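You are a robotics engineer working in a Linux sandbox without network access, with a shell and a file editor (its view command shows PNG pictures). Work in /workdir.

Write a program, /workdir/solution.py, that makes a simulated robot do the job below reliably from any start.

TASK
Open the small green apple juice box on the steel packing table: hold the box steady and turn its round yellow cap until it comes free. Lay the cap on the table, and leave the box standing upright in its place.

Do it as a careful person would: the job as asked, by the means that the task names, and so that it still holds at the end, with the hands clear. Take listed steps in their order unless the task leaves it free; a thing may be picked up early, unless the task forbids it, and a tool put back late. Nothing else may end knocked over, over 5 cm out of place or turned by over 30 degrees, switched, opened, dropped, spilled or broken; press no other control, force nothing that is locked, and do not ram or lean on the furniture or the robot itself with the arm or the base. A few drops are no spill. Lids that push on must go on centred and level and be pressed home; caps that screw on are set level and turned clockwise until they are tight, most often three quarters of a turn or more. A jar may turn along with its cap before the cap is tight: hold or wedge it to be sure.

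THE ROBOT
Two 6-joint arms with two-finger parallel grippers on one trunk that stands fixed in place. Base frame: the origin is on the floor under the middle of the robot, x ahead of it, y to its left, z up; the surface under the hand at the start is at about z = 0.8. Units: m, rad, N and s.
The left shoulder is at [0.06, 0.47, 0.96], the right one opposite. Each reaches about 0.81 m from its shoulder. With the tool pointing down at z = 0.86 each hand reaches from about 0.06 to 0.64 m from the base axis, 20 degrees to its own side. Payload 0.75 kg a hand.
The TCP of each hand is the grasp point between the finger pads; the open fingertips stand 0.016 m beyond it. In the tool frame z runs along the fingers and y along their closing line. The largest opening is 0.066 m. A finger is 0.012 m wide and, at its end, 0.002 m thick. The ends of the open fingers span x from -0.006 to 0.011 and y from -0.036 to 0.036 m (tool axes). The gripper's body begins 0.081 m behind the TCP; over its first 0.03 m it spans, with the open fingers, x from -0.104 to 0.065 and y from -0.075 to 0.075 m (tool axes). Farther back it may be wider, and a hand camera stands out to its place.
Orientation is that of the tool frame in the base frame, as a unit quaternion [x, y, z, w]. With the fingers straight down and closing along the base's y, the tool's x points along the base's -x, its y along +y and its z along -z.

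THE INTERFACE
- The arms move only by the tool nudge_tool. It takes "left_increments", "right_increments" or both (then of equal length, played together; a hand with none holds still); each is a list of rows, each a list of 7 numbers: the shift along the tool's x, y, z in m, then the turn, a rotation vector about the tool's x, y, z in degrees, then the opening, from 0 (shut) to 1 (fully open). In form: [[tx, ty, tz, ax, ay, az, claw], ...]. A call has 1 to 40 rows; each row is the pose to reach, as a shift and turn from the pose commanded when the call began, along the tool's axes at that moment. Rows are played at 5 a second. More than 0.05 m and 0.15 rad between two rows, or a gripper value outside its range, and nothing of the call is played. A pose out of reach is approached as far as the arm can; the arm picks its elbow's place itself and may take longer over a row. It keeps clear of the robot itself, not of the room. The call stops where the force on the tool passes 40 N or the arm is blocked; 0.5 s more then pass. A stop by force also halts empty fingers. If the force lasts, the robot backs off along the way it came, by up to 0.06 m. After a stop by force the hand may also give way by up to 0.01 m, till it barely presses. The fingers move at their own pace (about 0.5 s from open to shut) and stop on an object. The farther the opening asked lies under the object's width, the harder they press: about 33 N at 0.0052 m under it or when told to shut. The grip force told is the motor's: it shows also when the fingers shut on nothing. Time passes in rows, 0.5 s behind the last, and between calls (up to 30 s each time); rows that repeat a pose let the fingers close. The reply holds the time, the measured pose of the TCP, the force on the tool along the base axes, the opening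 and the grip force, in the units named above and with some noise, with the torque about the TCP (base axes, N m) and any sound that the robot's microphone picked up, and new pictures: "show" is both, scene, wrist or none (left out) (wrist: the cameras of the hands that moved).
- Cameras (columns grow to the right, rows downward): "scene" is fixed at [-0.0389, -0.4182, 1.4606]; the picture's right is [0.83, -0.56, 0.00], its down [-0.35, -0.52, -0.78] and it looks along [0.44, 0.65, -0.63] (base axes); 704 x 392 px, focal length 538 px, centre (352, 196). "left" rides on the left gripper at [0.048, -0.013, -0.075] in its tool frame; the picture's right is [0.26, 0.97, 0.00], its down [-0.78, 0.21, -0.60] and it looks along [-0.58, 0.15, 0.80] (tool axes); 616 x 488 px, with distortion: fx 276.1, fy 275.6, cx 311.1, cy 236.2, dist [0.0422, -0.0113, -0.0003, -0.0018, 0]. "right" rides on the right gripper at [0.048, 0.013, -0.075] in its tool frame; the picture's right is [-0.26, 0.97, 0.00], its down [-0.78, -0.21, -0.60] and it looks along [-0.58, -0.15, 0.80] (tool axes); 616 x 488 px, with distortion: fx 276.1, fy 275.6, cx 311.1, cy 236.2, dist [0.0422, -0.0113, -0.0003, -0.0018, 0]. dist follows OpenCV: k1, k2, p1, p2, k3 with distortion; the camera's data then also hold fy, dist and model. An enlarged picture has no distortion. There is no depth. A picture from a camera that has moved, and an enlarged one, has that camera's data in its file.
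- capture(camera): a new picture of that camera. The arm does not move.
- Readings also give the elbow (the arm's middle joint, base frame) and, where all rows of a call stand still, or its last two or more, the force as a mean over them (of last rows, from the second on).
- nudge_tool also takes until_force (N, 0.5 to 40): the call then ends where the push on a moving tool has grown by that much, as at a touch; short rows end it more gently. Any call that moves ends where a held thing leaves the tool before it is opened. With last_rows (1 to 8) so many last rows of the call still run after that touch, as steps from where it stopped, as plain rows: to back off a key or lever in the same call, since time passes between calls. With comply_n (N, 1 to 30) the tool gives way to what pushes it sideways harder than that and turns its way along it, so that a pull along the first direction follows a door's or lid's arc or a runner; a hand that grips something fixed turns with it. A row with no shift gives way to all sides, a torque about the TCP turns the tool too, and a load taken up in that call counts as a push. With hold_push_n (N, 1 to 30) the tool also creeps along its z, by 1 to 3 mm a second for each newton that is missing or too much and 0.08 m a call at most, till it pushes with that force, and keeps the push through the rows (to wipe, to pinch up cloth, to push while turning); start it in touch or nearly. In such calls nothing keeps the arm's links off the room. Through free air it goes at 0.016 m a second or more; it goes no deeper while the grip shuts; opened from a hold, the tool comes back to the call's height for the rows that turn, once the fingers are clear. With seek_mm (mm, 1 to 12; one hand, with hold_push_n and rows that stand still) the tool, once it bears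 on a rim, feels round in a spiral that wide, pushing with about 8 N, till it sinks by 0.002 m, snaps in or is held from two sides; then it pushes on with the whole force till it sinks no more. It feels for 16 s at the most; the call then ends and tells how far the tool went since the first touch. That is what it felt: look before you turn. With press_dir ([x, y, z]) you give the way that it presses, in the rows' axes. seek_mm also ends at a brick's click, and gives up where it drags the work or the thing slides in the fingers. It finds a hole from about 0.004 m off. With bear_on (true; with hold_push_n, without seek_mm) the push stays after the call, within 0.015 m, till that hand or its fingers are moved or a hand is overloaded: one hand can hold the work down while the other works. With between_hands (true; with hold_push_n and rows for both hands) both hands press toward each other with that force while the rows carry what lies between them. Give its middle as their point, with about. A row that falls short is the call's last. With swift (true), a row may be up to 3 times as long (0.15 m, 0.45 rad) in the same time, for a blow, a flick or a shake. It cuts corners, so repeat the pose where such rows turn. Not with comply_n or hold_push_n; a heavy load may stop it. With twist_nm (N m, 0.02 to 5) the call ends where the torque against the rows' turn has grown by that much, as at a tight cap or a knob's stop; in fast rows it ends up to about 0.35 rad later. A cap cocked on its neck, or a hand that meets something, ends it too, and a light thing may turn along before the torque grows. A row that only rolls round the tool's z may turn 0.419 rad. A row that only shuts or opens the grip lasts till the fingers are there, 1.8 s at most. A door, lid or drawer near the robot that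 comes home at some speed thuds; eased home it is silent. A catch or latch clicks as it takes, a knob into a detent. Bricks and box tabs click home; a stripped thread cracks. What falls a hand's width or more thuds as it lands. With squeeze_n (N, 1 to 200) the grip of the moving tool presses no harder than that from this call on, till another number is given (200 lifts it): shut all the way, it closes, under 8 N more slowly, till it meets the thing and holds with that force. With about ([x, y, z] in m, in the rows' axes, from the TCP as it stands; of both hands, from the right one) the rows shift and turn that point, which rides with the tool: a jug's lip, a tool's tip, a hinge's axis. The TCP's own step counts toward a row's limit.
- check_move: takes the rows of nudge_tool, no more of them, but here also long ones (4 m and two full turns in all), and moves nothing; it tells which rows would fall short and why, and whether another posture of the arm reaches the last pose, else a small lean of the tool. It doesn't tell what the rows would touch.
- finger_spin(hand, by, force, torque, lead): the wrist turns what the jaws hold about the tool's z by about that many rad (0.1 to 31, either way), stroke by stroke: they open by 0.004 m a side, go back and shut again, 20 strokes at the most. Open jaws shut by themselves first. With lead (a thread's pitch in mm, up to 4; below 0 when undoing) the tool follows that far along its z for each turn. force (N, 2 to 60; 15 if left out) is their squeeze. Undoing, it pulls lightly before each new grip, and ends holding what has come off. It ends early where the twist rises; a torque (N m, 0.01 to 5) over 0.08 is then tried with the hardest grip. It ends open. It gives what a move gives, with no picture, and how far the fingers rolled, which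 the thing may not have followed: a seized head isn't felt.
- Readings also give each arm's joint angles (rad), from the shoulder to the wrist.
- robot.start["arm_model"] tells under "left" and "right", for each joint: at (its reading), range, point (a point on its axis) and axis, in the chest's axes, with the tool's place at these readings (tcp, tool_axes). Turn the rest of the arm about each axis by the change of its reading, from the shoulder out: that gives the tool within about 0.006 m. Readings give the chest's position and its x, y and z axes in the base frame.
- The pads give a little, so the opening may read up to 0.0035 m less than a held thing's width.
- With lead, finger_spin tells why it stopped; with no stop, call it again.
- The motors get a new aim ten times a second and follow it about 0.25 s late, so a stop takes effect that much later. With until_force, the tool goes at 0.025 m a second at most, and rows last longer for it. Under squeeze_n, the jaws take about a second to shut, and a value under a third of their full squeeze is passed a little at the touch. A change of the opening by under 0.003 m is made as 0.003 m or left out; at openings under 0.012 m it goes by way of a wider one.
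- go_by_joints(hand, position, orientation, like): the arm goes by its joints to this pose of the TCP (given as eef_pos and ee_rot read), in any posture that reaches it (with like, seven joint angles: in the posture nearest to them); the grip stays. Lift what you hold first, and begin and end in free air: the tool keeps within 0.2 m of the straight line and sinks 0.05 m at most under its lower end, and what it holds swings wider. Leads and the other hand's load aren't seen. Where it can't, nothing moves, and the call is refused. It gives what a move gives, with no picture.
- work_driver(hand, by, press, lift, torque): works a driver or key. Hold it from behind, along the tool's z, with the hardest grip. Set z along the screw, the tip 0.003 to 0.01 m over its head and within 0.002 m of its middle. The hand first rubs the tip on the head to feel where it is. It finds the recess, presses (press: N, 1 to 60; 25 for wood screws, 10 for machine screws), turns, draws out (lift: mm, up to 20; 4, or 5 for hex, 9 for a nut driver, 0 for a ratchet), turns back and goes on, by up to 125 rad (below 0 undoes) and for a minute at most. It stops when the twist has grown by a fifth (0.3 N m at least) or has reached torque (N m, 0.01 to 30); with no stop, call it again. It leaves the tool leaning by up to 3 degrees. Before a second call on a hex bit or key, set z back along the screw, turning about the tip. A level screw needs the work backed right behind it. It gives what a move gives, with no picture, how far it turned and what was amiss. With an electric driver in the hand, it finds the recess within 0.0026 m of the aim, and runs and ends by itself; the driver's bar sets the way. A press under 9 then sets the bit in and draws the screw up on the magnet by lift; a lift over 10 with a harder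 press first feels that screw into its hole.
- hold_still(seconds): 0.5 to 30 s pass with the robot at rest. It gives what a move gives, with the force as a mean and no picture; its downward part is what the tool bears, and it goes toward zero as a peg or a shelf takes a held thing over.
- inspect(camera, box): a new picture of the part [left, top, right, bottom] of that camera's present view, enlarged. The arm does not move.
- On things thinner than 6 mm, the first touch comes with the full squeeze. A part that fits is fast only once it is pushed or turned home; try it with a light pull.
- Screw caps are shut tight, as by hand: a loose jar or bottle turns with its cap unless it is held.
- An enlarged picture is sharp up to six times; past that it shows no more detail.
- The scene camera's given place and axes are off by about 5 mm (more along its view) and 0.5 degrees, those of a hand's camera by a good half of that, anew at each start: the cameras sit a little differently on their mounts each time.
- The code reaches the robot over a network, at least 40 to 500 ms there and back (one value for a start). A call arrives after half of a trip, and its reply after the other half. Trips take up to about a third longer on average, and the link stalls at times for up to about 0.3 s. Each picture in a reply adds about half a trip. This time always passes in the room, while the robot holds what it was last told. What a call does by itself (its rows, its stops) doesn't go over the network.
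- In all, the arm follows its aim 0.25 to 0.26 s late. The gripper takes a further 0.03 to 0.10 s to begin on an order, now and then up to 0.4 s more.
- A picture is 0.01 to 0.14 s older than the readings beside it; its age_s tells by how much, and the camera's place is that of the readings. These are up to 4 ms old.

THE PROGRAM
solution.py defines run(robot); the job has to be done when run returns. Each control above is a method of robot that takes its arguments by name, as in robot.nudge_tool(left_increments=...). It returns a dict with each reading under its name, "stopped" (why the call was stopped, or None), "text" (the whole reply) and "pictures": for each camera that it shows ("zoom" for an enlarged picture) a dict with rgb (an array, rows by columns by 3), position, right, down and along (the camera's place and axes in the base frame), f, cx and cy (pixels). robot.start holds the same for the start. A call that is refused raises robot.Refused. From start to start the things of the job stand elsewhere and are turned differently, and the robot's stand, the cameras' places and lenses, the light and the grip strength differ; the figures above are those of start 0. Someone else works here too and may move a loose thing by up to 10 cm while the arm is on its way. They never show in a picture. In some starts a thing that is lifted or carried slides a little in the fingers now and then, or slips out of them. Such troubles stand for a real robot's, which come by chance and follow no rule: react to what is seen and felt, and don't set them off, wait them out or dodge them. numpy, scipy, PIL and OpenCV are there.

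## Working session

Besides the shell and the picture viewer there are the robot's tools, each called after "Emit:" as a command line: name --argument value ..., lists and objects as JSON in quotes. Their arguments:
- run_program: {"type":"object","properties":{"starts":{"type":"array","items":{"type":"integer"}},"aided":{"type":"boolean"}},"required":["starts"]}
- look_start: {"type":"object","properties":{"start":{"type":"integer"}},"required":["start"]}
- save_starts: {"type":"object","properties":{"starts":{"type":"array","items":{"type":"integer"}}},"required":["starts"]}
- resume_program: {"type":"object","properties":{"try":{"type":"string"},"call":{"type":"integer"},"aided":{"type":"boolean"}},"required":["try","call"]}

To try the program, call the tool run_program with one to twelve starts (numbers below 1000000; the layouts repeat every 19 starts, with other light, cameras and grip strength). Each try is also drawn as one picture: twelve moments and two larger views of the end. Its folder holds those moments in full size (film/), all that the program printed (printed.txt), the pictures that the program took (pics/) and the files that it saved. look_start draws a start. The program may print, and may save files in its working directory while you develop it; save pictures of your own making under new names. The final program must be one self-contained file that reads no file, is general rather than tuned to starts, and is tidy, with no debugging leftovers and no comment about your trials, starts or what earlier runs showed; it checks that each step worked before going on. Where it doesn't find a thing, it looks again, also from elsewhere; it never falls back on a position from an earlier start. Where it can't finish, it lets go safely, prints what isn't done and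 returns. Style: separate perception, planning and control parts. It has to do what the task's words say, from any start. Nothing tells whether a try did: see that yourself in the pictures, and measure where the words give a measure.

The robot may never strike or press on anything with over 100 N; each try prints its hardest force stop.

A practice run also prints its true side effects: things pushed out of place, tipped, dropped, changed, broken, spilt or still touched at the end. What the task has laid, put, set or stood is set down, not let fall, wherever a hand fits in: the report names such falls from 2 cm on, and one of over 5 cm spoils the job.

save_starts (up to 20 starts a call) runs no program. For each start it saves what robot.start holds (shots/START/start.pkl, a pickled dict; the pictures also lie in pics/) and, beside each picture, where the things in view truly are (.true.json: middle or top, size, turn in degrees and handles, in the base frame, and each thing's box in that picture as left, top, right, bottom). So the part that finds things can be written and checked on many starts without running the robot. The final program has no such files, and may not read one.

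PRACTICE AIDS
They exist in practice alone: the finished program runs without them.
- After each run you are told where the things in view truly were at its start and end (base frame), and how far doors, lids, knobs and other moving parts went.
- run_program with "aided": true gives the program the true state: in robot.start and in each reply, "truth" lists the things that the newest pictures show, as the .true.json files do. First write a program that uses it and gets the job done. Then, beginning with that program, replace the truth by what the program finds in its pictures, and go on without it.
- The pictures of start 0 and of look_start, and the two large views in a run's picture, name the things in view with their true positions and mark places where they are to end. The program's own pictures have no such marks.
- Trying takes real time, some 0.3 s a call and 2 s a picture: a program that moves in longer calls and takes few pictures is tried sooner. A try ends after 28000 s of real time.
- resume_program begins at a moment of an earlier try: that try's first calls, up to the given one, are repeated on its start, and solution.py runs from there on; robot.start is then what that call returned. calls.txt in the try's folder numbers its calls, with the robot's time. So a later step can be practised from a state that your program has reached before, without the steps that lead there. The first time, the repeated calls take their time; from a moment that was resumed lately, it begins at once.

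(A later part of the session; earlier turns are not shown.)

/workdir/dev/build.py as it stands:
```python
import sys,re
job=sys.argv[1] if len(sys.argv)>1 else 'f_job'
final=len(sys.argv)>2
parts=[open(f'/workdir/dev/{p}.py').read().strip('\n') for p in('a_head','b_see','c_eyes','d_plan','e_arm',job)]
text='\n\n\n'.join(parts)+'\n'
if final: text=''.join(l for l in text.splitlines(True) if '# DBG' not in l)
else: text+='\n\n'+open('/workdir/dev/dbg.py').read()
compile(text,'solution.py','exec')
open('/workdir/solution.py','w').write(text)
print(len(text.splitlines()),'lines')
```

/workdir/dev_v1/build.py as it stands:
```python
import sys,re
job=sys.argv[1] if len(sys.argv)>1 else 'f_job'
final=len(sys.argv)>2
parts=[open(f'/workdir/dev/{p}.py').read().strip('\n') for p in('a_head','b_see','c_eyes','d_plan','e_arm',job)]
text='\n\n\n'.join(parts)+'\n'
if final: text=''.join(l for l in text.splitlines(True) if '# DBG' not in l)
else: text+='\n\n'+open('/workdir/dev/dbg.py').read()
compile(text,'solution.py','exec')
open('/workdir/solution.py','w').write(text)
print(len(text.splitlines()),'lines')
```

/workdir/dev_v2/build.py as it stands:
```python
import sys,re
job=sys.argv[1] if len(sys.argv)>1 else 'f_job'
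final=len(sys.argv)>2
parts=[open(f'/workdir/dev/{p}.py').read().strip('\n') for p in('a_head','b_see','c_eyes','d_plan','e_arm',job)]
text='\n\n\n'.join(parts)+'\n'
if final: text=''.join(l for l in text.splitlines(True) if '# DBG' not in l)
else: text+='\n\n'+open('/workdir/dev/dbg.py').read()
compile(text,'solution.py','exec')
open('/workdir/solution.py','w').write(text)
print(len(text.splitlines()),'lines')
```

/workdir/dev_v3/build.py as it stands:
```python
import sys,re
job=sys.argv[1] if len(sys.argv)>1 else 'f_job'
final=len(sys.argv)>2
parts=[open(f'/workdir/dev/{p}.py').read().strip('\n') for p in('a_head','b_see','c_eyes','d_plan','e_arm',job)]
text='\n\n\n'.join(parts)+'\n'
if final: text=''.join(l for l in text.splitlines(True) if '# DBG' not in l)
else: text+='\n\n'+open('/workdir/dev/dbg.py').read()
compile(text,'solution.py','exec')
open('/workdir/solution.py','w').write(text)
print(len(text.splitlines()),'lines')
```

View /workdir/runs/021_start5011/film.png

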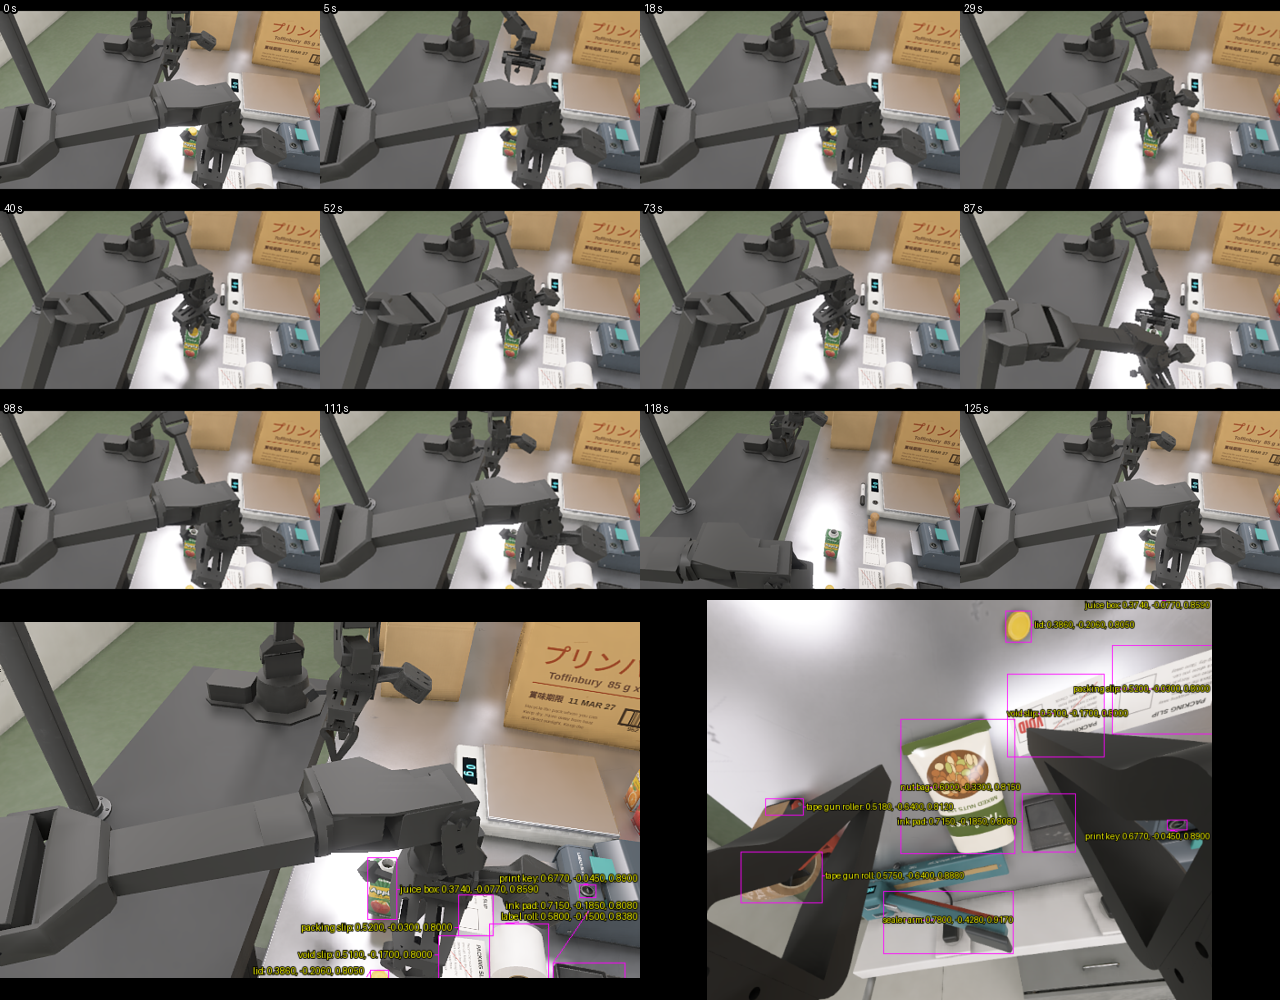

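Emit:
run_program --starts '[5012,5013,5014,5015,5016,5017,5018,770013,431870,912345,250001,68642]' --aided false

```text
start 5012: the program ran to its end; ended at 98 s after 82 calls; force stops 0; side effects: none; picture: runs/022_start5012/film.png
truly, at the start (base frame, m): juice box middle [0.445, -0.107, 0.859], turned 45.0 degrees; lid middle [0.445, -0.107, 0.916], turned 45.0 degrees; rubber stamp middle [0.56, 0.12, 0.839], turned -90.0 degrees; packing slip middle [0.57, 0.02, 0.8], turned -90.0 degrees; nut bag middle [0.65, -0.28, 0.815]; tare key middle [0.567, 0.22, 0.841], slid to -0.0 (shut 0.0, open 0.002); void slip middle [0.56, -0.12, 0.8], its own corners [[0.518, -0.06, 0.8], [0.527, -0.185, 0.8], [0.602, -0.18, 0.8], [0.593, -0.055, 0.8]], 100% lying open; label roll middle [0.63, -0.1, 0.838], turned -90.0 degrees; tape gun roll middle [0.625, -0.59, 0.888], turned to -0.0 degrees (shut 0.0, open 360.0); marker pen middle [0.522, 0.3, 0.809], turned -90.0 degrees; print key middle [0.727, 0.005, 0.89], slid to -0.0 (shut 0.0, open 0.002); tape gun middle [0.666, -0.59, 0.85], turned 0.0 degrees; sealer arm middle [0.83, -0.378, 0.917], turned to -22.0 degrees (shut -22.0, open 1.0); ink pad middle [0.765, -0.135, 0.808], turned -90.0 degrees
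truly, at the end (base frame, m): juice box middle [0.449, -0.111, 0.859], turned 44.0 degrees; lid middle [0.392, -0.248, 0.805], turned -122.0 degrees; rubber stamp middle [0.56, 0.12, 0.839], turned -90.0 degrees; packing slip middle [0.57, 0.02, 0.8], turned -90.0 degrees; tare key middle [0.567, 0.22, 0.841], slid to -0.0 (shut 0.0, open 0.002); nut bag middle [0.65, -0.28, 0.815]; void slip middle [0.56, -0.12, 0.8], its own corners [[0.518, -0.06, 0.8], [0.527, -0.185, 0.8], [0.602, -0.18, 0.8], [0.593, -0.055, 0.8]], 100% lying open; label roll middle [0.63, -0.1, 0.838], turned -90.0 degrees; tape gun roll middle [0.625, -0.59, 0.888], turned to -0.0 degrees (shut 0.0, open 360.0); marker pen middle [0.522, 0.3, 0.809], turned -90.0 degrees; print key middle [0.727, 0.005, 0.89], slid to -0.0 (shut 0.0, open 0.002); tape gun middle [0.666, -0.59, 0.85], turned 0.0 degrees; sealer arm middle [0.83, -0.378, 0.917], turned to -22.0 degrees (shut -22.0, open 1.0)
truly, parts that move: tare key slides from 0 (shut) to 2 (open) mm: -0 at the start, -0 to -0 on the way, -0 at the end; tape gun roll turns from 0 (shut) to 360 (open) degrees: -0 at the start, -0 to -0 on the way, -0 at the end; print key slides from 0 (shut) to 2 (open) mm: -0 at the start, -0 to -0 on the way, -0 at the end; sealer arm turns from -22 (shut) to 1 (open) degrees: -22 at the start, -22 to -22 on the way, -22 at the end; tape gun roller turns from 0 (shut) to 360 (open) degrees: 0 at the start, 0 to 0 on the way, 0 at the end; printer lid turns from 0 (shut) to 100 (open) degrees: -0 at the start, -0 to -0 on the way, -0 at the end
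Done: the box stands open in its place and its cap lies on the table.

start 5013: the program ran to its end; ended at 143 s after 107 calls; force stops 0; side effects: juice/cap on the floor; picture: runs/022_start5013/film.png
truly, at the start (base frame, m): juice box middle [0.333, -0.132, 0.859], turned 176.0 degrees; lid middle [0.333, -0.132, 0.916], turned 176.0 degrees; rubber stamp middle [0.51, 0.07, 0.839], turned -90.0 degrees; tare key middle [0.517, 0.17, 0.841], slid to -0.0 (shut 0.0, open 0.002); packing slip middle [0.52, -0.03, 0.8], turned -90.0 degrees; marker pen middle [0.472, 0.25, 0.809], turned -90.0 degrees; nut bag middle [0.6, -0.33, 0.815]; void slip middle [0.51, -0.17, 0.8], its own corners [[0.468, -0.11, 0.8], [0.477, -0.235, 0.8], [0.552, -0.23, 0.8], [0.543, -0.105, 0.8]], 100% lying open; label roll middle [0.58, -0.15, 0.838], turned -90.0 degrees; print key middle [0.677, -0.045, 0.89], slid to -0.0 (shut 0.0, open 0.002); tape gun roll middle [0.575, -0.64, 0.888], turned to -0.0 degrees (shut 0.0, open 360.0)
truly, at the end (base frame, m): juice box middle [0.336, -0.136, 0.859], turned 174.0 degrees; rubber stamp middle [0.51, 0.07, 0.839], turned -90.0 degrees; tare key middle [0.517, 0.17, 0.841], slid to -0.0 (shut 0.0, open 0.002); packing slip middle [0.52, -0.03, 0.8], turned -90.0 degrees; marker pen middle [0.472, 0.25, 0.809], turned -90.0 degrees; nut bag middle [0.6, -0.33, 0.815]; void slip middle [0.51, -0.17, 0.8], its own corners [[0.468, -0.11, 0.8], [0.477, -0.235, 0.8], [0.552, -0.23, 0.8], [0.543, -0.105, 0.8]], 100% lying open; label roll middle [0.58, -0.15, 0.838], turned -90.0 degrees; print key middle [0.677, -0.045, 0.89], slid to -0.0 (shut 0.0, open 0.002); tape gun roll middle [0.575, -0.64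, 0.888], turned to -0.0 degrees (shut 0.0, open 360.0)
truly, parts that move: tare key slides from 0 (shut) to 2 (open) mm: -0 at the start, -0 to -0 on the way, -0 at the end; print key slides from 0 (shut) to 2 (open) mm: -0 at the start, -0 to -0 on the way, -0 at the end; tape gun roll turns from 0 (shut) to 360 (open) degrees: -0 at the start, -0 to -0 on the way, -0 at the end; printer lid turns from 0 (shut) to 100 (open) degrees: -0 at the start, -0 to -0 on the way, -0 at the end; tape gun roller turns from 0 (shut) to 360 (open) degrees: 0 at the start, 0 to 0 on the way, 0 at the end; sealer arm turns from -22 (shut) to 1 (open) degrees: -22 at the start, -22 to -22 on the way, -22 at the end; sealer timer dial turns from -90 (shut) to 90 (open) degrees: 30 at the start, 30 to 30 on the way, 30 at the end; long parcel carton right flap turns from 90 (shut) to -10 (open) degrees: 0 at the start, 0 to 0 on the way, 0 at the end
Not done: laying the cap on the table (the cap is off the box, but is not seen lying on the table).

start 5014: the program ran to its end; ended at 94 s after 83 calls; force stops 0; side effects: none; picture: runs/022_start5014/film.png
truly, at the start (base frame, m): juice box middle [0.432, 0.06, 0.859], turned -106.0 degrees; lid middle [0.432, 0.06, 0.916], turned -106.0 degrees; tare key middle [0.517, 0.22, 0.841], slid to -0.0 (shut 0.0, open 0.002); rubber stamp middle [0.51, 0.12, 0.839], turned -90.0 degrees; marker pen middle [0.472, 0.3, 0.809], turned -90.0 degrees; packing slip middle [0.52, 0.02, 0.8], turned -90.0 degrees; void slip middle [0.51, -0.12, 0.8], its own corners [[0.468, -0.06, 0.8], [0.477, -0.185, 0.8], [0.552, -0.18, 0.8], [0.543, -0.055, 0.8]], 100% lying open; parcel scale middle [0.638, 0.3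, 0.826], turned -90.0 degrees; label roll middle [0.58, -0.1, 0.838], turned -90.0 degrees; print key middle [0.677, 0.005, 0.89], slid to -0.0 (shut 0.0, open 0.002); label printer middle [0.727, 0.04, 0.844], turned -90.0 degrees; printer lid middle [0.763, 0.04, 0.903], turned to -0.0 degrees (shut 0.0, open 100.0); nut bag middle [0.6, -0.28, 0.815]
truly, at the end (base frame, m): juice box middle [0.437, 0.063, 0.859], turned -104.0 degrees; lid middle [0.351, 0.21, 0.805], turned -88.0 degrees; tare key middle [0.517, 0.22, 0.841], slid to -0.0 (shut 0.0, open 0.002); rubber stamp middle [0.51, 0.12, 0.839], turned -90.0 degrees; marker pen middle [0.472, 0.3, 0.809], turned -90.0 degrees; packing slip middle [0.52, 0.02, 0.8], turned -90.0 degrees; void slip middle [0.51, -0.12, 0.8], its own corners [[0.468, -0.06, 0.8], [0.477, -0.185, 0.8], [0.552, -0.18, 0.8], [0.543, -0.055, 0.8]], 100% lying open; parcel scale middle [0.638, 0.3, 0.826], turned -90.0 degrees; label roll middle [0.58, -0.1, 0.838], turned -90.0 degrees; print key middle [0.677, 0.005, 0.89], slid to -0.0 (shut 0.0, open 0.002); label printer middle [0.727, 0.04, 0.844], turned -90.0 degrees; printer lid middle [0.763, 0.04, 0.903], turned to -0.0 degrees (shut 0.0, open 100.0); nut bag middle [0.6, -0.28, 0.815]
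truly, parts that move: tare key slides from 0 (shut) to 2 (open) mm: -0 at the start, -0 to -0 on the way, -0 at the end; print key slides from 0 (shut) to 2 (open) mm: -0 at the start, -0 to -0 on the way, -0 at the end; printer lid turns from 0 (shut) to 100 (open) degrees: -0 at the start, -0 to -0 on the way, -0 at the end
Done: the box stands open in its place and its cap lies on the table.

start 5015: the program ran to its end; ended at 102 s after 89 calls; force stops 0; side effects: none; picture: runs/022_start5015/film.png
truly, at the start (base frame, m): juice box middle [0.39, -0.03, 0.859], turned -54.0 degrees; lid middle [0.39, -0.03, 0.916], turned -54.0 degrees; rubber stamp middle [0.51, 0.17, 0.839], turned -90.0 degrees; packing slip middle [0.52, 0.07, 0.8], turned -90.0 degrees; tare key middle [0.517, 0.27, 0.841], slid to -0.0 (shut 0.0, open 0.002); marker pen middle [0.472, 0.35, 0.809], turned -90.0 degrees; void slip middle [0.51, -0.07, 0.8], its own corners [[0.468, -0.01, 0.8], [0.477, -0.135, 0.8], [0.552, -0.13, 0.8], [0.543, -0.005, 0.8]], 100% lying open; label roll middle [0.58, -0.05, 0.838], turned -90.0 degrees; print key middle [0.677, 0.055, 0.89], slid to -0.0 (shut 0.0, open 0.002); nut bag middle [0.6, -0.23, 0.815]; label printer middle [0.727, 0.09, 0.844], turned -90.0 degrees; parcel scale middle [0.638, 0.35, 0.826], turned -90.0 degrees
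truly, at the end (base frame, m): juice box middle [0.393, -0.034, 0.859], turned -56.0 degrees; rubber stamp middle [0.51, 0.17, 0.839], turned -90.0 degrees; lid middle [0.349, -0.169, 0.805], turned 146.0 degrees; packing slip middle [0.52, 0.07, 0.8], turned -90.0 degrees; tare key middle [0.517, 0.27, 0.841], slid to -0.0 (shut 0.0, open 0.002); marker pen middle [0.472, 0.35, 0.809], turned -90.0 degrees; void slip middle [0.51, -0.07, 0.8], its own corners [[0.468, -0.01, 0.8], [0.477, -0.135, 0.8], [0.552, -0.13, 0.8], [0.543, -0.005, 0.8]], 100% lying open; label roll middle [0.58, -0.05, 0.838], turned -90.0 degrees; print key middle [0.677, 0.055, 0.89], slid to -0.0 (shut 0.0, open 0.002); nut bag middle [0.6, -0.23, 0.815]; label printer middle [0.727, 0.09, 0.844], turned -90.0 degrees; parcel scale middle [0.638, 0.35, 0.826], turned -90.0 degrees
truly, parts that move: tare key slides from 0 (shut) to 2 (open) mm: -0 at the start, -0 to -0 on the way, -0 at the end; print key slides from 0 (shut) to 2 (open) mm: -0 at the start, -0 to -0 on the way, -0 at the end; printer lid turns from 0 (shut) to 100 (open) degrees: -0 at the start, -0 to -0 on the way, -0 at the end; tape gun roller turns from 0 (shut) to 360 (open) degrees: 0 at the start, 0 to 0 on the way, 0 at the end; tape gun roll turns from 0 (shut) to 360 (open) degrees: -0 at the start, -0 to -0 on the way, -0 at the end
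Done: the box stands open in its place and its cap lies on the table.

start 5016: the program ran to its end; ended at 128 s after 90 calls; force stops 0; side effects: none; picture: runs/022_start5016/film.png
truly, at the start (base frame, m): juice box middle [0.319, -0.011, 0.859], turned -63.0 degrees; lid middle [0.319, -0.011, 0.916], turned -63.0 degrees; tare key middle [0.517, 0.17, 0.841], slid to -0.0 (shut 0.0, open 0.002); marker pen middle [0.472, 0.25, 0.809], turned -90.0 degrees; rubber stamp middle [0.51, 0.07, 0.839], turned -90.0 degrees; packing slip middle [0.52, -0.03, 0.8], turned -90.0 degrees; void slip middle [0.51, -0.17, 0.8], its own corners [[0.468, -0.11, 0.8], [0.477, -0.235, 0.8], [0.552, -0.23, 0.8], [0.543, -0.105, 0.8]], 100% lying open; label roll middle [0.58, -0.15, 0.838], turned -90.0 degrees; parcel scale middle [0.638, 0.25, 0.826], turned -90.0 degrees; print key middle [0.677, -0.045, 0.89], slid to -0.0 (shut 0.0, open 0.002); nut bag middle [0.6, -0.33, 0.815]
truly, at the end (base frame, m): juice box middle [0.324, -0.014, 0.859], turned -63.0 degrees; tare key middle [0.517, 0.17, 0.841], slid to -0.0 (shut 0.0, open 0.002); marker pen middle [0.472, 0.25, 0.809], turned -90.0 degrees; rubber stamp middle [0.51, 0.07, 0.839], turned -90.0 degrees; lid middle [0.348, -0.14, 0.805], turned 165.0 degrees; packing slip middle [0.52, -0.03, 0.8], turned -90.0 degrees; void slip middle [0.51, -0.17, 0.8], its own corners [[0.468, -0.11, 0.8], [0.477, -0.235, 0.8], [0.552, -0.23, 0.8], [0.543, -0.105, 0.8]], 100% lying open; label roll middle [0.58, -0.15, 0.838], turned -90.0 degrees; parcel scale middle [0.638, 0.25, 0.826], turned -90.0 degrees; print key middle [0.677, -0.045, 0.89], slid to -0.0 (shut 0.0, open 0.002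); nut bag middle [0.6, -0.33, 0.815]
truly, parts that move: tare key slides from 0 (shut) to 2 (open) mm: -0 at the start, -0 to -0 on the way, -0 at the end; print key slides from 0 (shut) to 2 (open) mm: -0 at the start, -0 to -0 on the way, -0 at the end; printer lid turns from 0 (shut) to 100 (open) degrees: -0 at the start, -0 to -0 on the way, -0 at the end
Done: the box stands open in its place and its cap lies on the table.

start 5017: the program ran to its end; ended at 100 s after 87 calls; force stops 0; side effects: none; picture: runs/022_start5017/film.png
truly, at the start (base frame, m): juice box middle [0.339, -0.035, 0.859], turned -162.0 degrees; lid middle [0.339, -0.035, 0.916], turned -162.0 degrees; rubber stamp middle [0.56, 0.07, 0.839], turned -90.0 degrees; tare key middle [0.567, 0.17, 0.841], slid to -0.0 (shut 0.0, open 0.002); void slip middle [0.56, -0.17, 0.8], its own corners [[0.518, -0.11, 0.8], [0.527, -0.235, 0.8], [0.602, -0.23, 0.8], [0.593, -0.105, 0.8]], 100% lying open; marker pen middle [0.522, 0.25, 0.809], turned -90.0 degrees; packing slip middle [0.57, -0.03, 0.8], turned -90.0 degrees; label roll middle [0.63, -0.15, 0.838], turned -90.0 degrees
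truly, at the end (base frame, m): juice box middle [0.342, -0.039, 0.859], turned -161.0 degrees; lid middle [0.349, -0.174, 0.805], turned 74.0 degrees; rubber stamp middle [0.56, 0.07, 0.839], turned -90.0 degrees; tare key middle [0.567, 0.17, 0.841], slid to -0.0 (shut 0.0, open 0.002); marker pen middle [0.522, 0.25, 0.809], turned -90.0 degrees; void slip middle [0.56, -0.17, 0.8], its own corners [[0.518, -0.11, 0.8], [0.527, -0.235, 0.8], [0.602, -0.23, 0.8], [0.593, -0.105, 0.8]], 100% lying open; packing slip middle [0.57, -0.03, 0.8], turned -90.0 degrees; label roll middle [0.63, -0.15, 0.838], turned -90.0 degrees
truly, parts that move: tare key slides from 0 (shut) to 2 (open) mm: -0 at the start, -0 to -0 on the way, -0 at the end; print key slides from 0 (shut) to 2 (open) mm: -0 at the start, -0 to -0 on the way, -0 at the end
Done: the box stands open in its place and its cap lies on the table.

start 5018: the program ran to its end; ended at 110 s after 96 calls; force stops 0; side effects: none; picture: runs/022_start5018/film.png
truly, at the start (base frame, m): juice box middle [0.453, 0.08, 0.859], turned -12.0 degrees; lid middle [0.453, 0.08, 0.916], turned -12.0 degrees; tare key middle [0.517, 0.22, 0.841], slid to -0.0 (shut 0.0, open 0.002); marker pen middle [0.472, 0.3, 0.809], turned -90.0 degrees; void slip middle [0.51, -0.12, 0.8], its own corners [[0.468, -0.06, 0.8], [0.477, -0.185, 0.8], [0.552, -0.18, 0.8], [0.543, -0.055, 0.8]], 100% lying open; rubber stamp middle [0.51, 0.12, 0.839], turned -90.0 degrees; label roll middle [0.58, -0.1, 0.838], turned -90.0 degrees; packing slip middle [0.52, 0.02, 0.8], turned -90.0 degrees; parcel scale middle [0.638, 0.3, 0.826], turned -90.0 degrees; nut bag middle [0.6, -0.28, 0.815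]; print key middle [0.677, 0.005, 0.89], slid to -0.0 (shut 0.0, open 0.002); long parcel carton right flap middle [0.397, 0.661, 1.049], turned to 0.0 degrees (shut 90.0, open -10.0); ink pad middle [0.715, -0.135, 0.808], turned -90.0 degrees
truly, at the end (base frame, m): juice box middle [0.454, 0.081, 0.859], turned -12.0 degrees; lid middle [0.352, 0.249, 0.805], turned -13.0 degrees; tare key middle [0.517, 0.22, 0.841], slid to -0.0 (shut 0.0, open 0.002); void slip middle [0.51, -0.12, 0.8], its own corners [[0.468, -0.06, 0.8], [0.477, -0.185, 0.8], [0.552, -0.18, 0.8], [0.543, -0.055, 0.8]], 100% lying open; marker pen middle [0.472, 0.3, 0.809], turned -90.0 degrees; label roll middle [0.58, -0.1, 0.838], turned -90.0 degrees; rubber stamp middle [0.51, 0.12, 0.839], turned -90.0 degrees; packing slip middle [0.52, 0.02, 0.8], turned -90.0 degrees; nut bag middle [0.6, -0.28, 0.815]; print key middle [0.677, 0.005, 0.89], slid to -0.0 (shut 0.0, open 0.002); parcel scale middle [0.638, 0.3, 0.826], turned -90.0 degrees; ink pad middle [0.715, -0.135, 0.808], turned -90.0 degrees; long parcel carton right flap middle [0.397, 0.661, 1.049], turned to 0.0 degrees (shut 90.0, open -10.0)
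truly, parts that move: tare key slides from 0 (shut) to 2 (open) mm: -0 at the start, -0 to -0 on the way, -0 at the end; print key slides from 0 (shut) to 2 (open) mm: -0 at the start, -0 to -0 on the way, -0 at the end; long parcel carton right flap turns from 90 (shut) to -10 (open) degrees: 0 at the start, 0 to 0 on the way, 0 at the end; printer lid turns from 0 (shut) to 100 (open) degrees: -0 at the start, -0 to -0 on the way, -0 at the end
Done: the box stands open in its place and its cap lies on the table.

start 770013: the program ran to its end; ended at 94 s after 84 calls; force stops 0; side effects: none; picture: runs/022_start770013/film.png
truly, at the start (base frame, m): juice box middle [0.319, -0.011, 0.859], turned -63.0 degrees; lid middle [0.319, -0.011, 0.916], turned -63.0 degrees; void slip middle [0.51, -0.17, 0.8], its own corners [[0.468, -0.11, 0.8], [0.477, -0.235, 0.8], [0.552, -0.23, 0.8], [0.543, -0.105, 0.8]], 100% lying open; tare key middle [0.517, 0.17, 0.841], slid to -0.0 (shut 0.0, open 0.002); marker pen middle [0.472, 0.25, 0.809], turned -90.0 degrees; rubber stamp middle [0.51, 0.07, 0.839], turned -90.0 degrees; packing slip middle [0.52, -0.03, 0.8], turned -90.0 degrees; label roll middle [0.58, -0.15, 0.838], turned -90.0 degrees; print key middle [0.677, -0.045, 0.89], slid to -0.0 (shut 0.0, open 0.002); nut bag middle [0.6, -0.33, 0.815]; parcel scale middle [0.638, 0.25, 0.826], turned -90.0 degrees; ink pad middle [0.715, -0.185, 0.808], turned -90.0 degrees; label printer middle [0.727, -0.01, 0.844], turned -90.0 degrees
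truly, at the end (base frame, m): juice box middle [0.32, -0.015, 0.859], turned -67.0 degrees; lid middle [0.346, -0.144, 0.805], turned 164.0 degrees; tare key middle [0.517, 0.17, 0.841], slid to -0.0 (shut 0.0, open 0.002); void slip middle [0.51, -0.17, 0.8], its own corners [[0.468, -0.11, 0.8], [0.477, -0.235, 0.8], [0.552, -0.23, 0.8], [0.543, -0.105, 0.8]], 100% lying open; marker pen middle [0.472, 0.25, 0.809], turned -90.0 degrees; rubber stamp middle [0.51, 0.07, 0.839], turned -90.0 degrees; packing slip middle [0.52, -0.03, 0.8], turned -90.0 degrees; label roll middle [0.58, -0.15, 0.838], turned -90.0 degrees; print key middle [0.677, -0.045, 0.89], slid to -0.0 (shut 0.0, open 0.002); nut bag middle [0.6, -0.33, 0.815]; parcel scale middle [0.638, 0.25, 0.826], turned -90.0 degrees; ink pad middle [0.715, -0.185, 0.808], turned -90.0 degrees
truly, parts that move: tare key slides from 0 (shut) to 2 (open) mm: -0 at the start, -0 to -0 on the way, -0 at the end; print key slides from 0 (shut) to 2 (open) mm: -0 at the start, -0 to -0 on the way, -0 at the end; printer lid turns from 0 (shut) to 100 (open) degrees: -0 at the start, -0 to -0 on the way, -0 at the end
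Done: the box stands open in its place and its cap lies on the table.

start 431870: the program ran to its end; ended at 111 s after 81 calls; force stops 0; side effects: none; picture: runs/022_start431870/film.png
truly, at the start (base frame, m): juice box middle [0.319, -0.011, 0.859], turned -63.0 degrees; lid middle [0.319, -0.011, 0.916], turned -63.0 degrees; tare key middle [0.517, 0.17, 0.841], slid to -0.0 (shut 0.0, open 0.002); rubber stamp middle [0.51, 0.07, 0.839], turned -90.0 degrees; marker pen middle [0.472, 0.25, 0.809], turned -90.0 degrees; void slip middle [0.51, -0.17, 0.8], its own corners [[0.468, -0.11, 0.8], [0.477, -0.235, 0.8], [0.552, -0.23, 0.8], [0.543, -0.105, 0.8]], 100% lying open; packing slip middle [0.52, -0.03, 0.8], turned -90.0 degrees; label roll middle [0.58, -0.15, 0.838], turned -90.0 degrees; parcel scale middle [0.638, 0.25, 0.826], turned -90.0 degrees; print key middle [0.677, -0.045, 0.89], slid to -0.0 (shut 0.0, open 0.002); nut bag middle [0.6, -0.33, 0.815]; label printer middle [0.727, -0.01, 0.844], turned -90.0 degrees
truly, at the end (base frame, m): juice box middle [0.326, -0.013, 0.859], turned -65.0 degrees; tare key middle [0.517, 0.17, 0.841], slid to -0.0 (shut 0.0, open 0.002); lid middle [0.35, -0.135, 0.805], turned 164.0 degrees; rubber stamp middle [0.51, 0.07, 0.839], turned -90.0 degrees; marker pen middle [0.472, 0.25, 0.809], turned -90.0 degrees; packing slip middle [0.52, -0.03, 0.8], turned -90.0 degrees; void slip middle [0.51, -0.17, 0.8], its own corners [[0.468, -0.11, 0.8], [0.477, -0.235, 0.8], [0.552, -0.23, 0.8], [0.543, -0.105, 0.8]], 100% lying open; label roll middle [0.58, -0.15, 0.838], turned -90.0 degrees; parcel scale middle [0.638, 0.25, 0.826], turned -90.0 degrees; print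 key middle [0.677, -0.045, 0.89], slid to -0.0 (shut 0.0, open 0.002); nut bag middle [0.6, -0.33, 0.815]; label printer middle [0.727, -0.01, 0.844], turned -90.0 degrees
truly, parts that move: tare key slides from 0 (shut) to 2 (open) mm: -0 at the start, -0 to -0 on the way, -0 at the end; print key slides from 0 (shut) to 2 (open) mm: -0 at the start, -0 to -0 on the way, -0 at the end; printer lid turns from 0 (shut) to 100 (open) degrees: -0 at the start, -0 to -0 on the way, -0 at the end
Done: the box stands open in its place and its cap lies on the table.

start 912345: the program ran to its end; ended at 121 s after 82 calls; force stops 0; side effects: none; picture: runs/022_start912345/film.png
truly, at the start (base frame, m): juice box middle [0.424, 0.078, 0.859], turned -153.0 degrees; lid middle [0.424, 0.078, 0.916], turned -153.0 degrees; void slip middle [0.51, -0.07, 0.8], its own corners [[0.468, -0.01, 0.8], [0.477, -0.135, 0.8], [0.552, -0.13, 0.8], [0.543, -0.005, 0.8]], 100% lying open; label roll middle [0.58, -0.05, 0.838], turned -90.0 degrees; packing slip middle [0.52, 0.07, 0.8], turned -90.0 degrees; tare key middle [0.517, 0.27, 0.841], slid to -0.0 (shut 0.0, open 0.002); rubber stamp middle [0.51, 0.17, 0.839], turned -90.0 degrees; marker pen middle [0.472, 0.35, 0.809], turned -90.0 degrees; nut bag middle [0.6, -0.23, 0.815]
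truly, at the end (base frame, m): juice box middle [0.425, 0.085, 0.859], turned -153.0 degrees; lid middle [0.35, 0.209, 0.805], turned -15.0 degrees; void slip middle [0.51, -0.07, 0.8], its own corners [[0.468, -0.01, 0.8], [0.477, -0.135, 0.8], [0.552, -0.13, 0.8], [0.543, -0.005, 0.8]], 100% lying open; label roll middle [0.58, -0.05, 0.838], turned -90.0 degrees; packing slip middle [0.52, 0.07, 0.8], turned -90.0 degrees; tare key middle [0.517, 0.27, 0.841], slid to -0.0 (shut 0.0, open 0.002); rubber stamp middle [0.51, 0.17, 0.839], turned -90.0 degrees; marker pen middle [0.472, 0.35, 0.809], turned -90.0 degrees; nut bag middle [0.6, -0.23, 0.815]
truly, parts that move: tare key slides from 0 (shut) to 2 (open) mm: -0 at the start, -0 to -0 on the way, -0 at the end; print key slides from 0 (shut) to 2 (open) mm: -0 at the start, -0 to -0 on the way, -0 at the end; printer lid turns from 0 (shut) to 100 (open) degrees: -0 at the start, -0 to -0 on the way, -0 at the end
Done: the box stands open in its place and its cap lies on the table.

start 250001: the program ran to its end; ended at 283 s after 240 calls; force stops 0; side effects: none; picture: runs/022_start250001/film.png
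truly, at the start (base frame, m): juice box middle [0.39, -0.03, 0.859], turned -54.0 degrees; lid middle [0.39, -0.03, 0.916], turned -54.0 degrees; rubber stamp middle [0.51, 0.17, 0.839], turned -90.0 degrees; packing slip middle [0.52, 0.07, 0.8], turned -90.0 degrees; void slip middle [0.51, -0.07, 0.8], its own corners [[0.468, -0.01, 0.8], [0.477, -0.135, 0.8], [0.552, -0.13, 0.8], [0.543, -0.005, 0.8]], 100% lying open; tare key middle [0.517, 0.27, 0.841], slid to -0.0 (shut 0.0, open 0.002); label roll middle [0.58, -0.05, 0.838], turned -90.0 degrees; print key middle [0.677, 0.055, 0.89], slid to -0.0 (shut 0.0, open 0.002); nut bag middle [0.6, -0.23, 0.815]; marker pen middle [0.472, 0.35, 0.809], turned -90.0 degrees; label printer middle [0.727, 0.09, 0.844], turned -90.0 degrees; printer lid middle [0.763, 0.09, 0.903], turned to -0.0 degrees (shut 0.0, open 100.0); ink pad middle [0.715, -0.085, 0.808], turned -90.0 degrees; parcel scale middle [0.638, 0.35, 0.826], turned -90.0 degrees
truly, at the end (base frame, m): juice box middle [0.388, -0.034, 0.859], turned -68.0 degrees; lid middle [0.388, -0.034, 0.916], turned -68.0 degrees; rubber stamp middle [0.51, 0.17, 0.839], turned -90.0 degrees; packing slip middle [0.52, 0.07, 0.8], turned -90.0 degrees; void slip middle [0.51, -0.07, 0.8], its own corners [[0.468, -0.01, 0.8], [0.477, -0.135, 0.8], [0.552, -0.13, 0.8], [0.543, -0.005, 0.8]], 100% lying open; tare key middle [0.517, 0.27, 0.841], slid to -0.0 (shut 0.0, open 0.002); label roll middle [0.58, -0.05, 0.838], turned -90.0 degrees; nut bag middle [0.6, -0.23, 0.815]; marker pen middle [0.472, 0.35, 0.809], turned -90.0 degrees; label printer middle [0.727, 0.09, 0.844], turned -90.0 degrees; printer lid middle [0.763, 0.09, 0.903],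 turned to -0.0 degrees (shut 0.0, open 100.0); ink pad middle [0.715, -0.085, 0.808], turned -90.0 degrees; parcel scale middle [0.638, 0.35, 0.826], turned -90.0 degrees
truly, parts that move: tare key slides from 0 (shut) to 2 (open) mm: -0 at the start, -0 to -0 on the way, -0 at the end; print key slides from 0 (shut) to 2 (open) mm: -0 at the start, -0 to -0 on the way, -0 at the end; printer lid turns from 0 (shut) to 100 (open) degrees: -0 at the start, -0 to -0 on the way, -0 at the end
Not done: opening the box and laying its cap on the table (repeated attempts failed).

start 68642: the program ran to its end; ended at 99 s after 83 calls; force stops 0; side effects: none; picture: runs/022_start68642/film.png
truly, at the start (base frame, m): juice box middle [0.37, -0.074, 0.859], turned -5.0 degrees; lid middle [0.37, -0.074, 0.916], turned -5.0 degrees; rubber stamp middle [0.51, 0.07, 0.839], turned -90.0 degrees; tare key middle [0.517, 0.17, 0.841], slid to -0.0 (shut 0.0, open 0.002); packing slip middle [0.52, -0.03, 0.8], turned -90.0 degrees; marker pen middle [0.472, 0.25, 0.809], turned -90.0 degrees; void slip middle [0.51, -0.17, 0.8], its own corners [[0.468, -0.11, 0.8], [0.477, -0.235, 0.8], [0.552, -0.23, 0.8], [0.543, -0.105, 0.8]], 100% lying open; label roll middle [0.58, -0.15, 0.838], turned -90.0 degrees; print key middle [0.677, -0.045, 0.89], slid to -0.0 (shut 0.0, open 0.002)
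truly, at the end (base frame, m): juice box middle [0.375, -0.077, 0.859], turned -4.0 degrees; rubber stamp middle [0.51, 0.07, 0.839], turned -90.0 degrees; tare key middle [0.517, 0.17, 0.841], slid to -0.0 (shut 0.0, open 0.002); lid middle [0.346, -0.215, 0.805], turned -113.0 degrees; packing slip middle [0.52, -0.03, 0.8], turned -90.0 degrees; marker pen middle [0.472, 0.25, 0.809], turned -90.0 degrees; void slip middle [0.51, -0.17, 0.8], its own corners [[0.468, -0.11, 0.8], [0.477, -0.235, 0.8], [0.552, -0.23, 0.8], [0.543, -0.105, 0.8]], 100% lying open; label roll middle [0.58, -0.15, 0.838], turned -90.0 degrees; print key middle [0.677, -0.045, 0.89], slid to -0.0 (shut 0.0, open 0.002)
truly, parts that move: tare key slides from 0 (shut) to 2 (open) mm: -0 at the start, -0 to -0 on the way, -0 at the end; print key slides from 0 (shut) to 2 (open) mm: -0 at the start, -0 to -0 on the way, -0 at the end; printer lid turns from 0 (shut) to 100 (open) degrees: -0 at the start, -0 to -0 on the way, -0 at the end
Done: the box stands open in its place and its cap lies on the table.
```

View /workdir/runs/022_start5013/film.png

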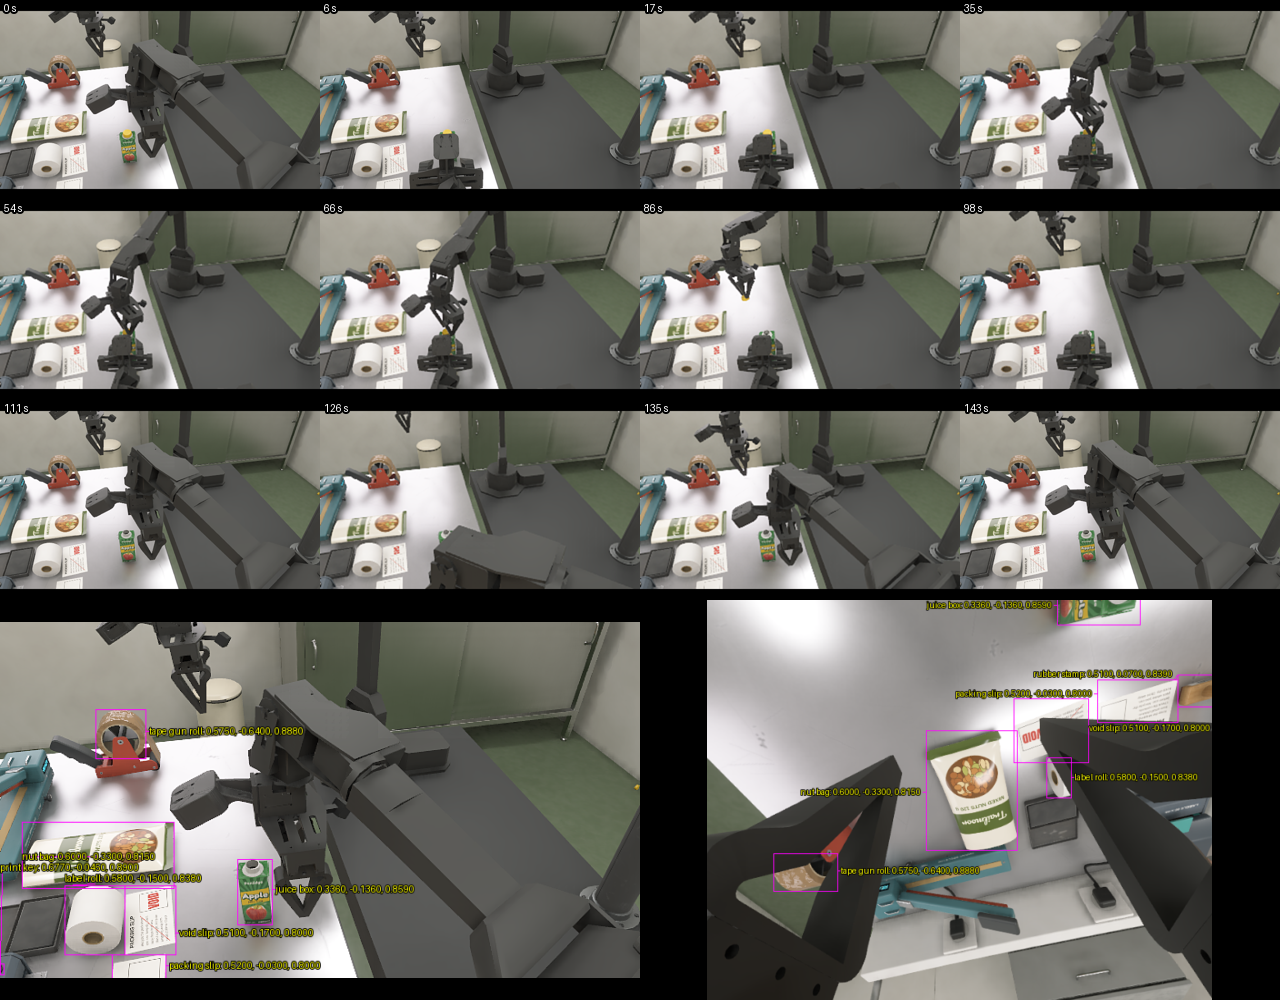

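```bash
cd /workdir && ls runs/022_start5013/pics | grep png | tr '\n' ' '; echo; sed -n 45,110p runs/022_start5013/calls.txt | tr '\n' ';'; echo; python3 dev/build.py
```

```text
000_left.png 000_right.png 000_scene.png 001_scene.png 002_zoom.png 005_scene.png 006_zoom.png 008_left.png 011_left.png 013_left.png 020_right.png 024_right.png 027_right.png 028_zoom.png 030_right.png 031_zoom.png 043_right.png 044_zoom.png 056_right.png 057_zoom.png 068_right.png 069_zoom.png 087_scene.png 088_zoom.png 089_scene.png 090_zoom.png 091_zoom.png 092_zoom.png 093_left.png 094_right.png 095_zoom.png 096_zoom.png 100_scene.png 101_zoom.png 102_zoom.png 103_zoom.png 104_left.png 105_right.png 109_scene.png 110_zoom.png 111_left.png 112_right.png 113_zoom.png 117_scene.png 118_zoom.png 119_zoom.png 120_zoom.png 121_left.png 122_zoom.png 123_right.png 124_zoom.png 125_zoom.png 
45 66.0 s capture;46 66.5 s inspect;47 67.9 s nudge_tool;48 69.0 s nudge_tool;49 70.6 s nudge_tool;50 71.7 s nudge_tool;51 76.0 s nudge_tool;52 77.4 s nudge_tool;53 79.0 s nudge_tool;54 80.3 s nudge_tool;55 80.6 s capture;56 81.1 s inspect;57 85.5 s nudge_tool;58 88.2 s nudge_tool;59 90.0 s nudge_tool;60 92.0 s nudge_tool;61 94.2 s nudge_tool;62 95.7 s nudge_tool;63 96.8 s nudge_tool;64 98.2 s nudge_tool;65 99.8 s nudge_tool;66 101.3 s nudge_tool;67 102.9 s nudge_tool;68 104.3 s nudge_tool;69 108.4 s go_by_joints;70 108.8 s capture;71 109.6 s inspect;72 110.5 s capture;73 111.0 s inspect;74 111.5 s inspect;75 112.1 s inspect;76 112.6 s capture;77 113.1 s capture;78 113.6 s inspect;79 114.1 s inspect;80 116.5 s nudge_tool;81 118.7 s nudge_tool;82 119.1 s capture;83 119.7 s inspect;84 120.1 s inspect;85 120.6 s inspect;86 121.2 s capture;87 121.8 s capture;88 124.2 s nudge_tool;89 126.5 s nudge_tool;90 126.8 s capture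;91 127.3 s inspect;92 127.8 s capture;93 128.3 s capture;94 128.8 s inspect;95 132.0 s nudge_tool;96 135.1 s nudge_tool;97 135.4 s capture;98 135.9 s inspect;99 136.4 s inspect;100 136.9 s inspect;101 137.4 s capture;102 137.9 s inspect;103 138.6 s capture;104 139.2 s inspect;105 139.7 s inspect;106 141.5 s nudge_tool;107 143.0 s nudge_tool;
1346 lines
```

Emit:
run_program --starts '[5013,250001]' --aided true

```text
start 5013: the program ran to its end; ended at 113 s after 76 calls; force stops 0; side effects: none; picture: runs/023_start5013/film.png
truly, at the start (base frame, m): juice box middle [0.333, -0.132, 0.859], turned 176.0 degrees; lid middle [0.333, -0.132, 0.916], turned 176.0 degrees; rubber stamp middle [0.51, 0.07, 0.839], turned -90.0 degrees; tare key middle [0.517, 0.17, 0.841], slid to -0.0 (shut 0.0, open 0.002); packing slip middle [0.52, -0.03, 0.8], turned -90.0 degrees; marker pen middle [0.472, 0.25, 0.809], turned -90.0 degrees; nut bag middle [0.6, -0.33, 0.815]; void slip middle [0.51, -0.17, 0.8], its own corners [[0.468, -0.11, 0.8], [0.477, -0.235, 0.8], [0.552, -0.23, 0.8], [0.543, -0.105, 0.8]], 100% lying open; label roll middle [0.58, -0.15, 0.838], turned -90.0 degrees; print key middle [0.677, -0.045, 0.89], slid to -0.0 (shut 0.0, open 0.002); tape gun roll middle [0.575, -0.64, 0.888], turned to -0.0 degrees (shut 0.0, open 360.0)
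truly, at the end (base frame, m): juice box middle [0.335, -0.135, 0.859], turned 174.0 degrees; rubber stamp middle [0.51, 0.07, 0.839], turned -90.0 degrees; lid middle [0.389, -0.283, 0.805], turned 49.0 degrees; packing slip middle [0.52, -0.03, 0.8], turned -90.0 degrees; nut bag middle [0.6, -0.33, 0.815]; void slip middle [0.51, -0.17, 0.8], its own corners [[0.468, -0.11, 0.8], [0.477, -0.235, 0.8], [0.552, -0.23, 0.8], [0.543, -0.105, 0.8]], 100% lying open; label roll middle [0.58, -0.15, 0.838], turned -90.0 degrees; print key middle [0.677, -0.045, 0.89], slid to -0.0 (shut 0.0, open 0.002); tape gun roll middle [0.575, -0.64, 0.888], turned to -0.0 degrees (shut 0.0, open 360.0)
truly, parts that move: tare key slides from 0 (shut) to 2 (open) mm: -0 at the start, -0 to -0 on the way, -0 at the end; print key slides from 0 (shut) to 2 (open) mm: -0 at the start, -0 to -0 on the way, -0 at the end; tape gun roll turns from 0 (shut) to 360 (open) degrees: -0 at the start, -0 to -0 on the way, -0 at the end; printer lid turns from 0 (shut) to 100 (open) degrees: -0 at the start, -0 to -0 on the way, -0 at the end; tape gun roller turns from 0 (shut) to 360 (open) degrees: 0 at the start, 0 to 0 on the way, 0 at the end; sealer arm turns from -22 (shut) to 1 (open) degrees: -22 at the start, -22 to -22 on the way, -22 at the end; sealer timer dial turns from -90 (shut) to 90 (open) degrees: 30 at the start, 30 to 30 on the way, 30 at the end
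Done: the box stands open in its place and its cap lies on the table.

start 250001: the program ran to its end; ended at 289 s after 245 calls; force stops 0; side effects: none; picture: runs/023_start250001/film.png
truly, at the start (base frame, m): juice box middle [0.39, -0.03, 0.859], turned -54.0 degrees; lid middle [0.39, -0.03, 0.916], turned -54.0 degrees; rubber stamp middle [0.51, 0.17, 0.839], turned -90.0 degrees; packing slip middle [0.52, 0.07, 0.8], turned -90.0 degrees; void slip middle [0.51, -0.07, 0.8], its own corners [[0.468, -0.01, 0.8], [0.477, -0.135, 0.8], [0.552, -0.13, 0.8], [0.543, -0.005, 0.8]], 100% lying open; tare key middle [0.517, 0.27, 0.841], slid to -0.0 (shut 0.0, open 0.002); label roll middle [0.58, -0.05, 0.838], turned -90.0 degrees; print key middle [0.677, 0.055, 0.89], slid to -0.0 (shut 0.0, open 0.002); nut bag middle [0.6, -0.23, 0.815]; marker pen middle [0.472, 0.35, 0.809], turned -90.0 degrees; label printer middle [0.727, 0.09, 0.844], turned -90.0 degrees; printer lid middle [0.763, 0.09, 0.903], turned to -0.0 degrees (shut 0.0, open 100.0); ink pad middle [0.715, -0.085, 0.808], turned -90.0 degrees; parcel scale middle [0.638, 0.35, 0.826], turned -90.0 degrees
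truly, at the end (base frame, m): juice box middle [0.395, -0.019, 0.859], turned -59.0 degrees; lid middle [0.395, -0.019, 0.916], turned -59.0 degrees; rubber stamp middle [0.51, 0.17, 0.839], turned -90.0 degrees; packing slip middle [0.52, 0.07, 0.8], turned -90.0 degrees; void slip middle [0.51, -0.07, 0.8], its own corners [[0.468, -0.01, 0.8], [0.477, -0.135, 0.8], [0.552, -0.13, 0.8], [0.543, -0.005, 0.8]], 100% lying open; tare key middle [0.517, 0.27, 0.841], slid to -0.0 (shut 0.0, open 0.002); label roll middle [0.58, -0.05, 0.838], turned -90.0 degrees; print key middle [0.677, 0.055, 0.89], slid to -0.0 (shut 0.0, open 0.002); nut bag middle [0.6, -0.23, 0.815]; marker pen middle [0.472, 0.35, 0.809], turned -90.0 degrees; label printer middle [0.727, 0.09, 0.844], turned -90.0 degrees; printer lid middle [0.763, 0.09, 0.903], turned to -0.0 degrees (shut 0.0, open 100.0); ink pad middle [0.715, -0.085, 0.808], turned -90.0 degrees; parcel scale middle [0.638, 0.35, 0.826], turned -90.0 degrees
truly, parts that move: tare key slides from 0 (shut) to 2 (open) mm: -0 at the start, -0 to -0 on the way, -0 at the end; print key slides from 0 (shut) to 2 (open) mm: -0 at the start, -0 to -0 on the way, -0 at the end; printer lid turns from 0 (shut) to 100 (open) degrees: -0 at the start, -0 to -0 on the way, -0 at the end
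Not done: opening the box and laying its cap on the table (repeated attempts failed).
```

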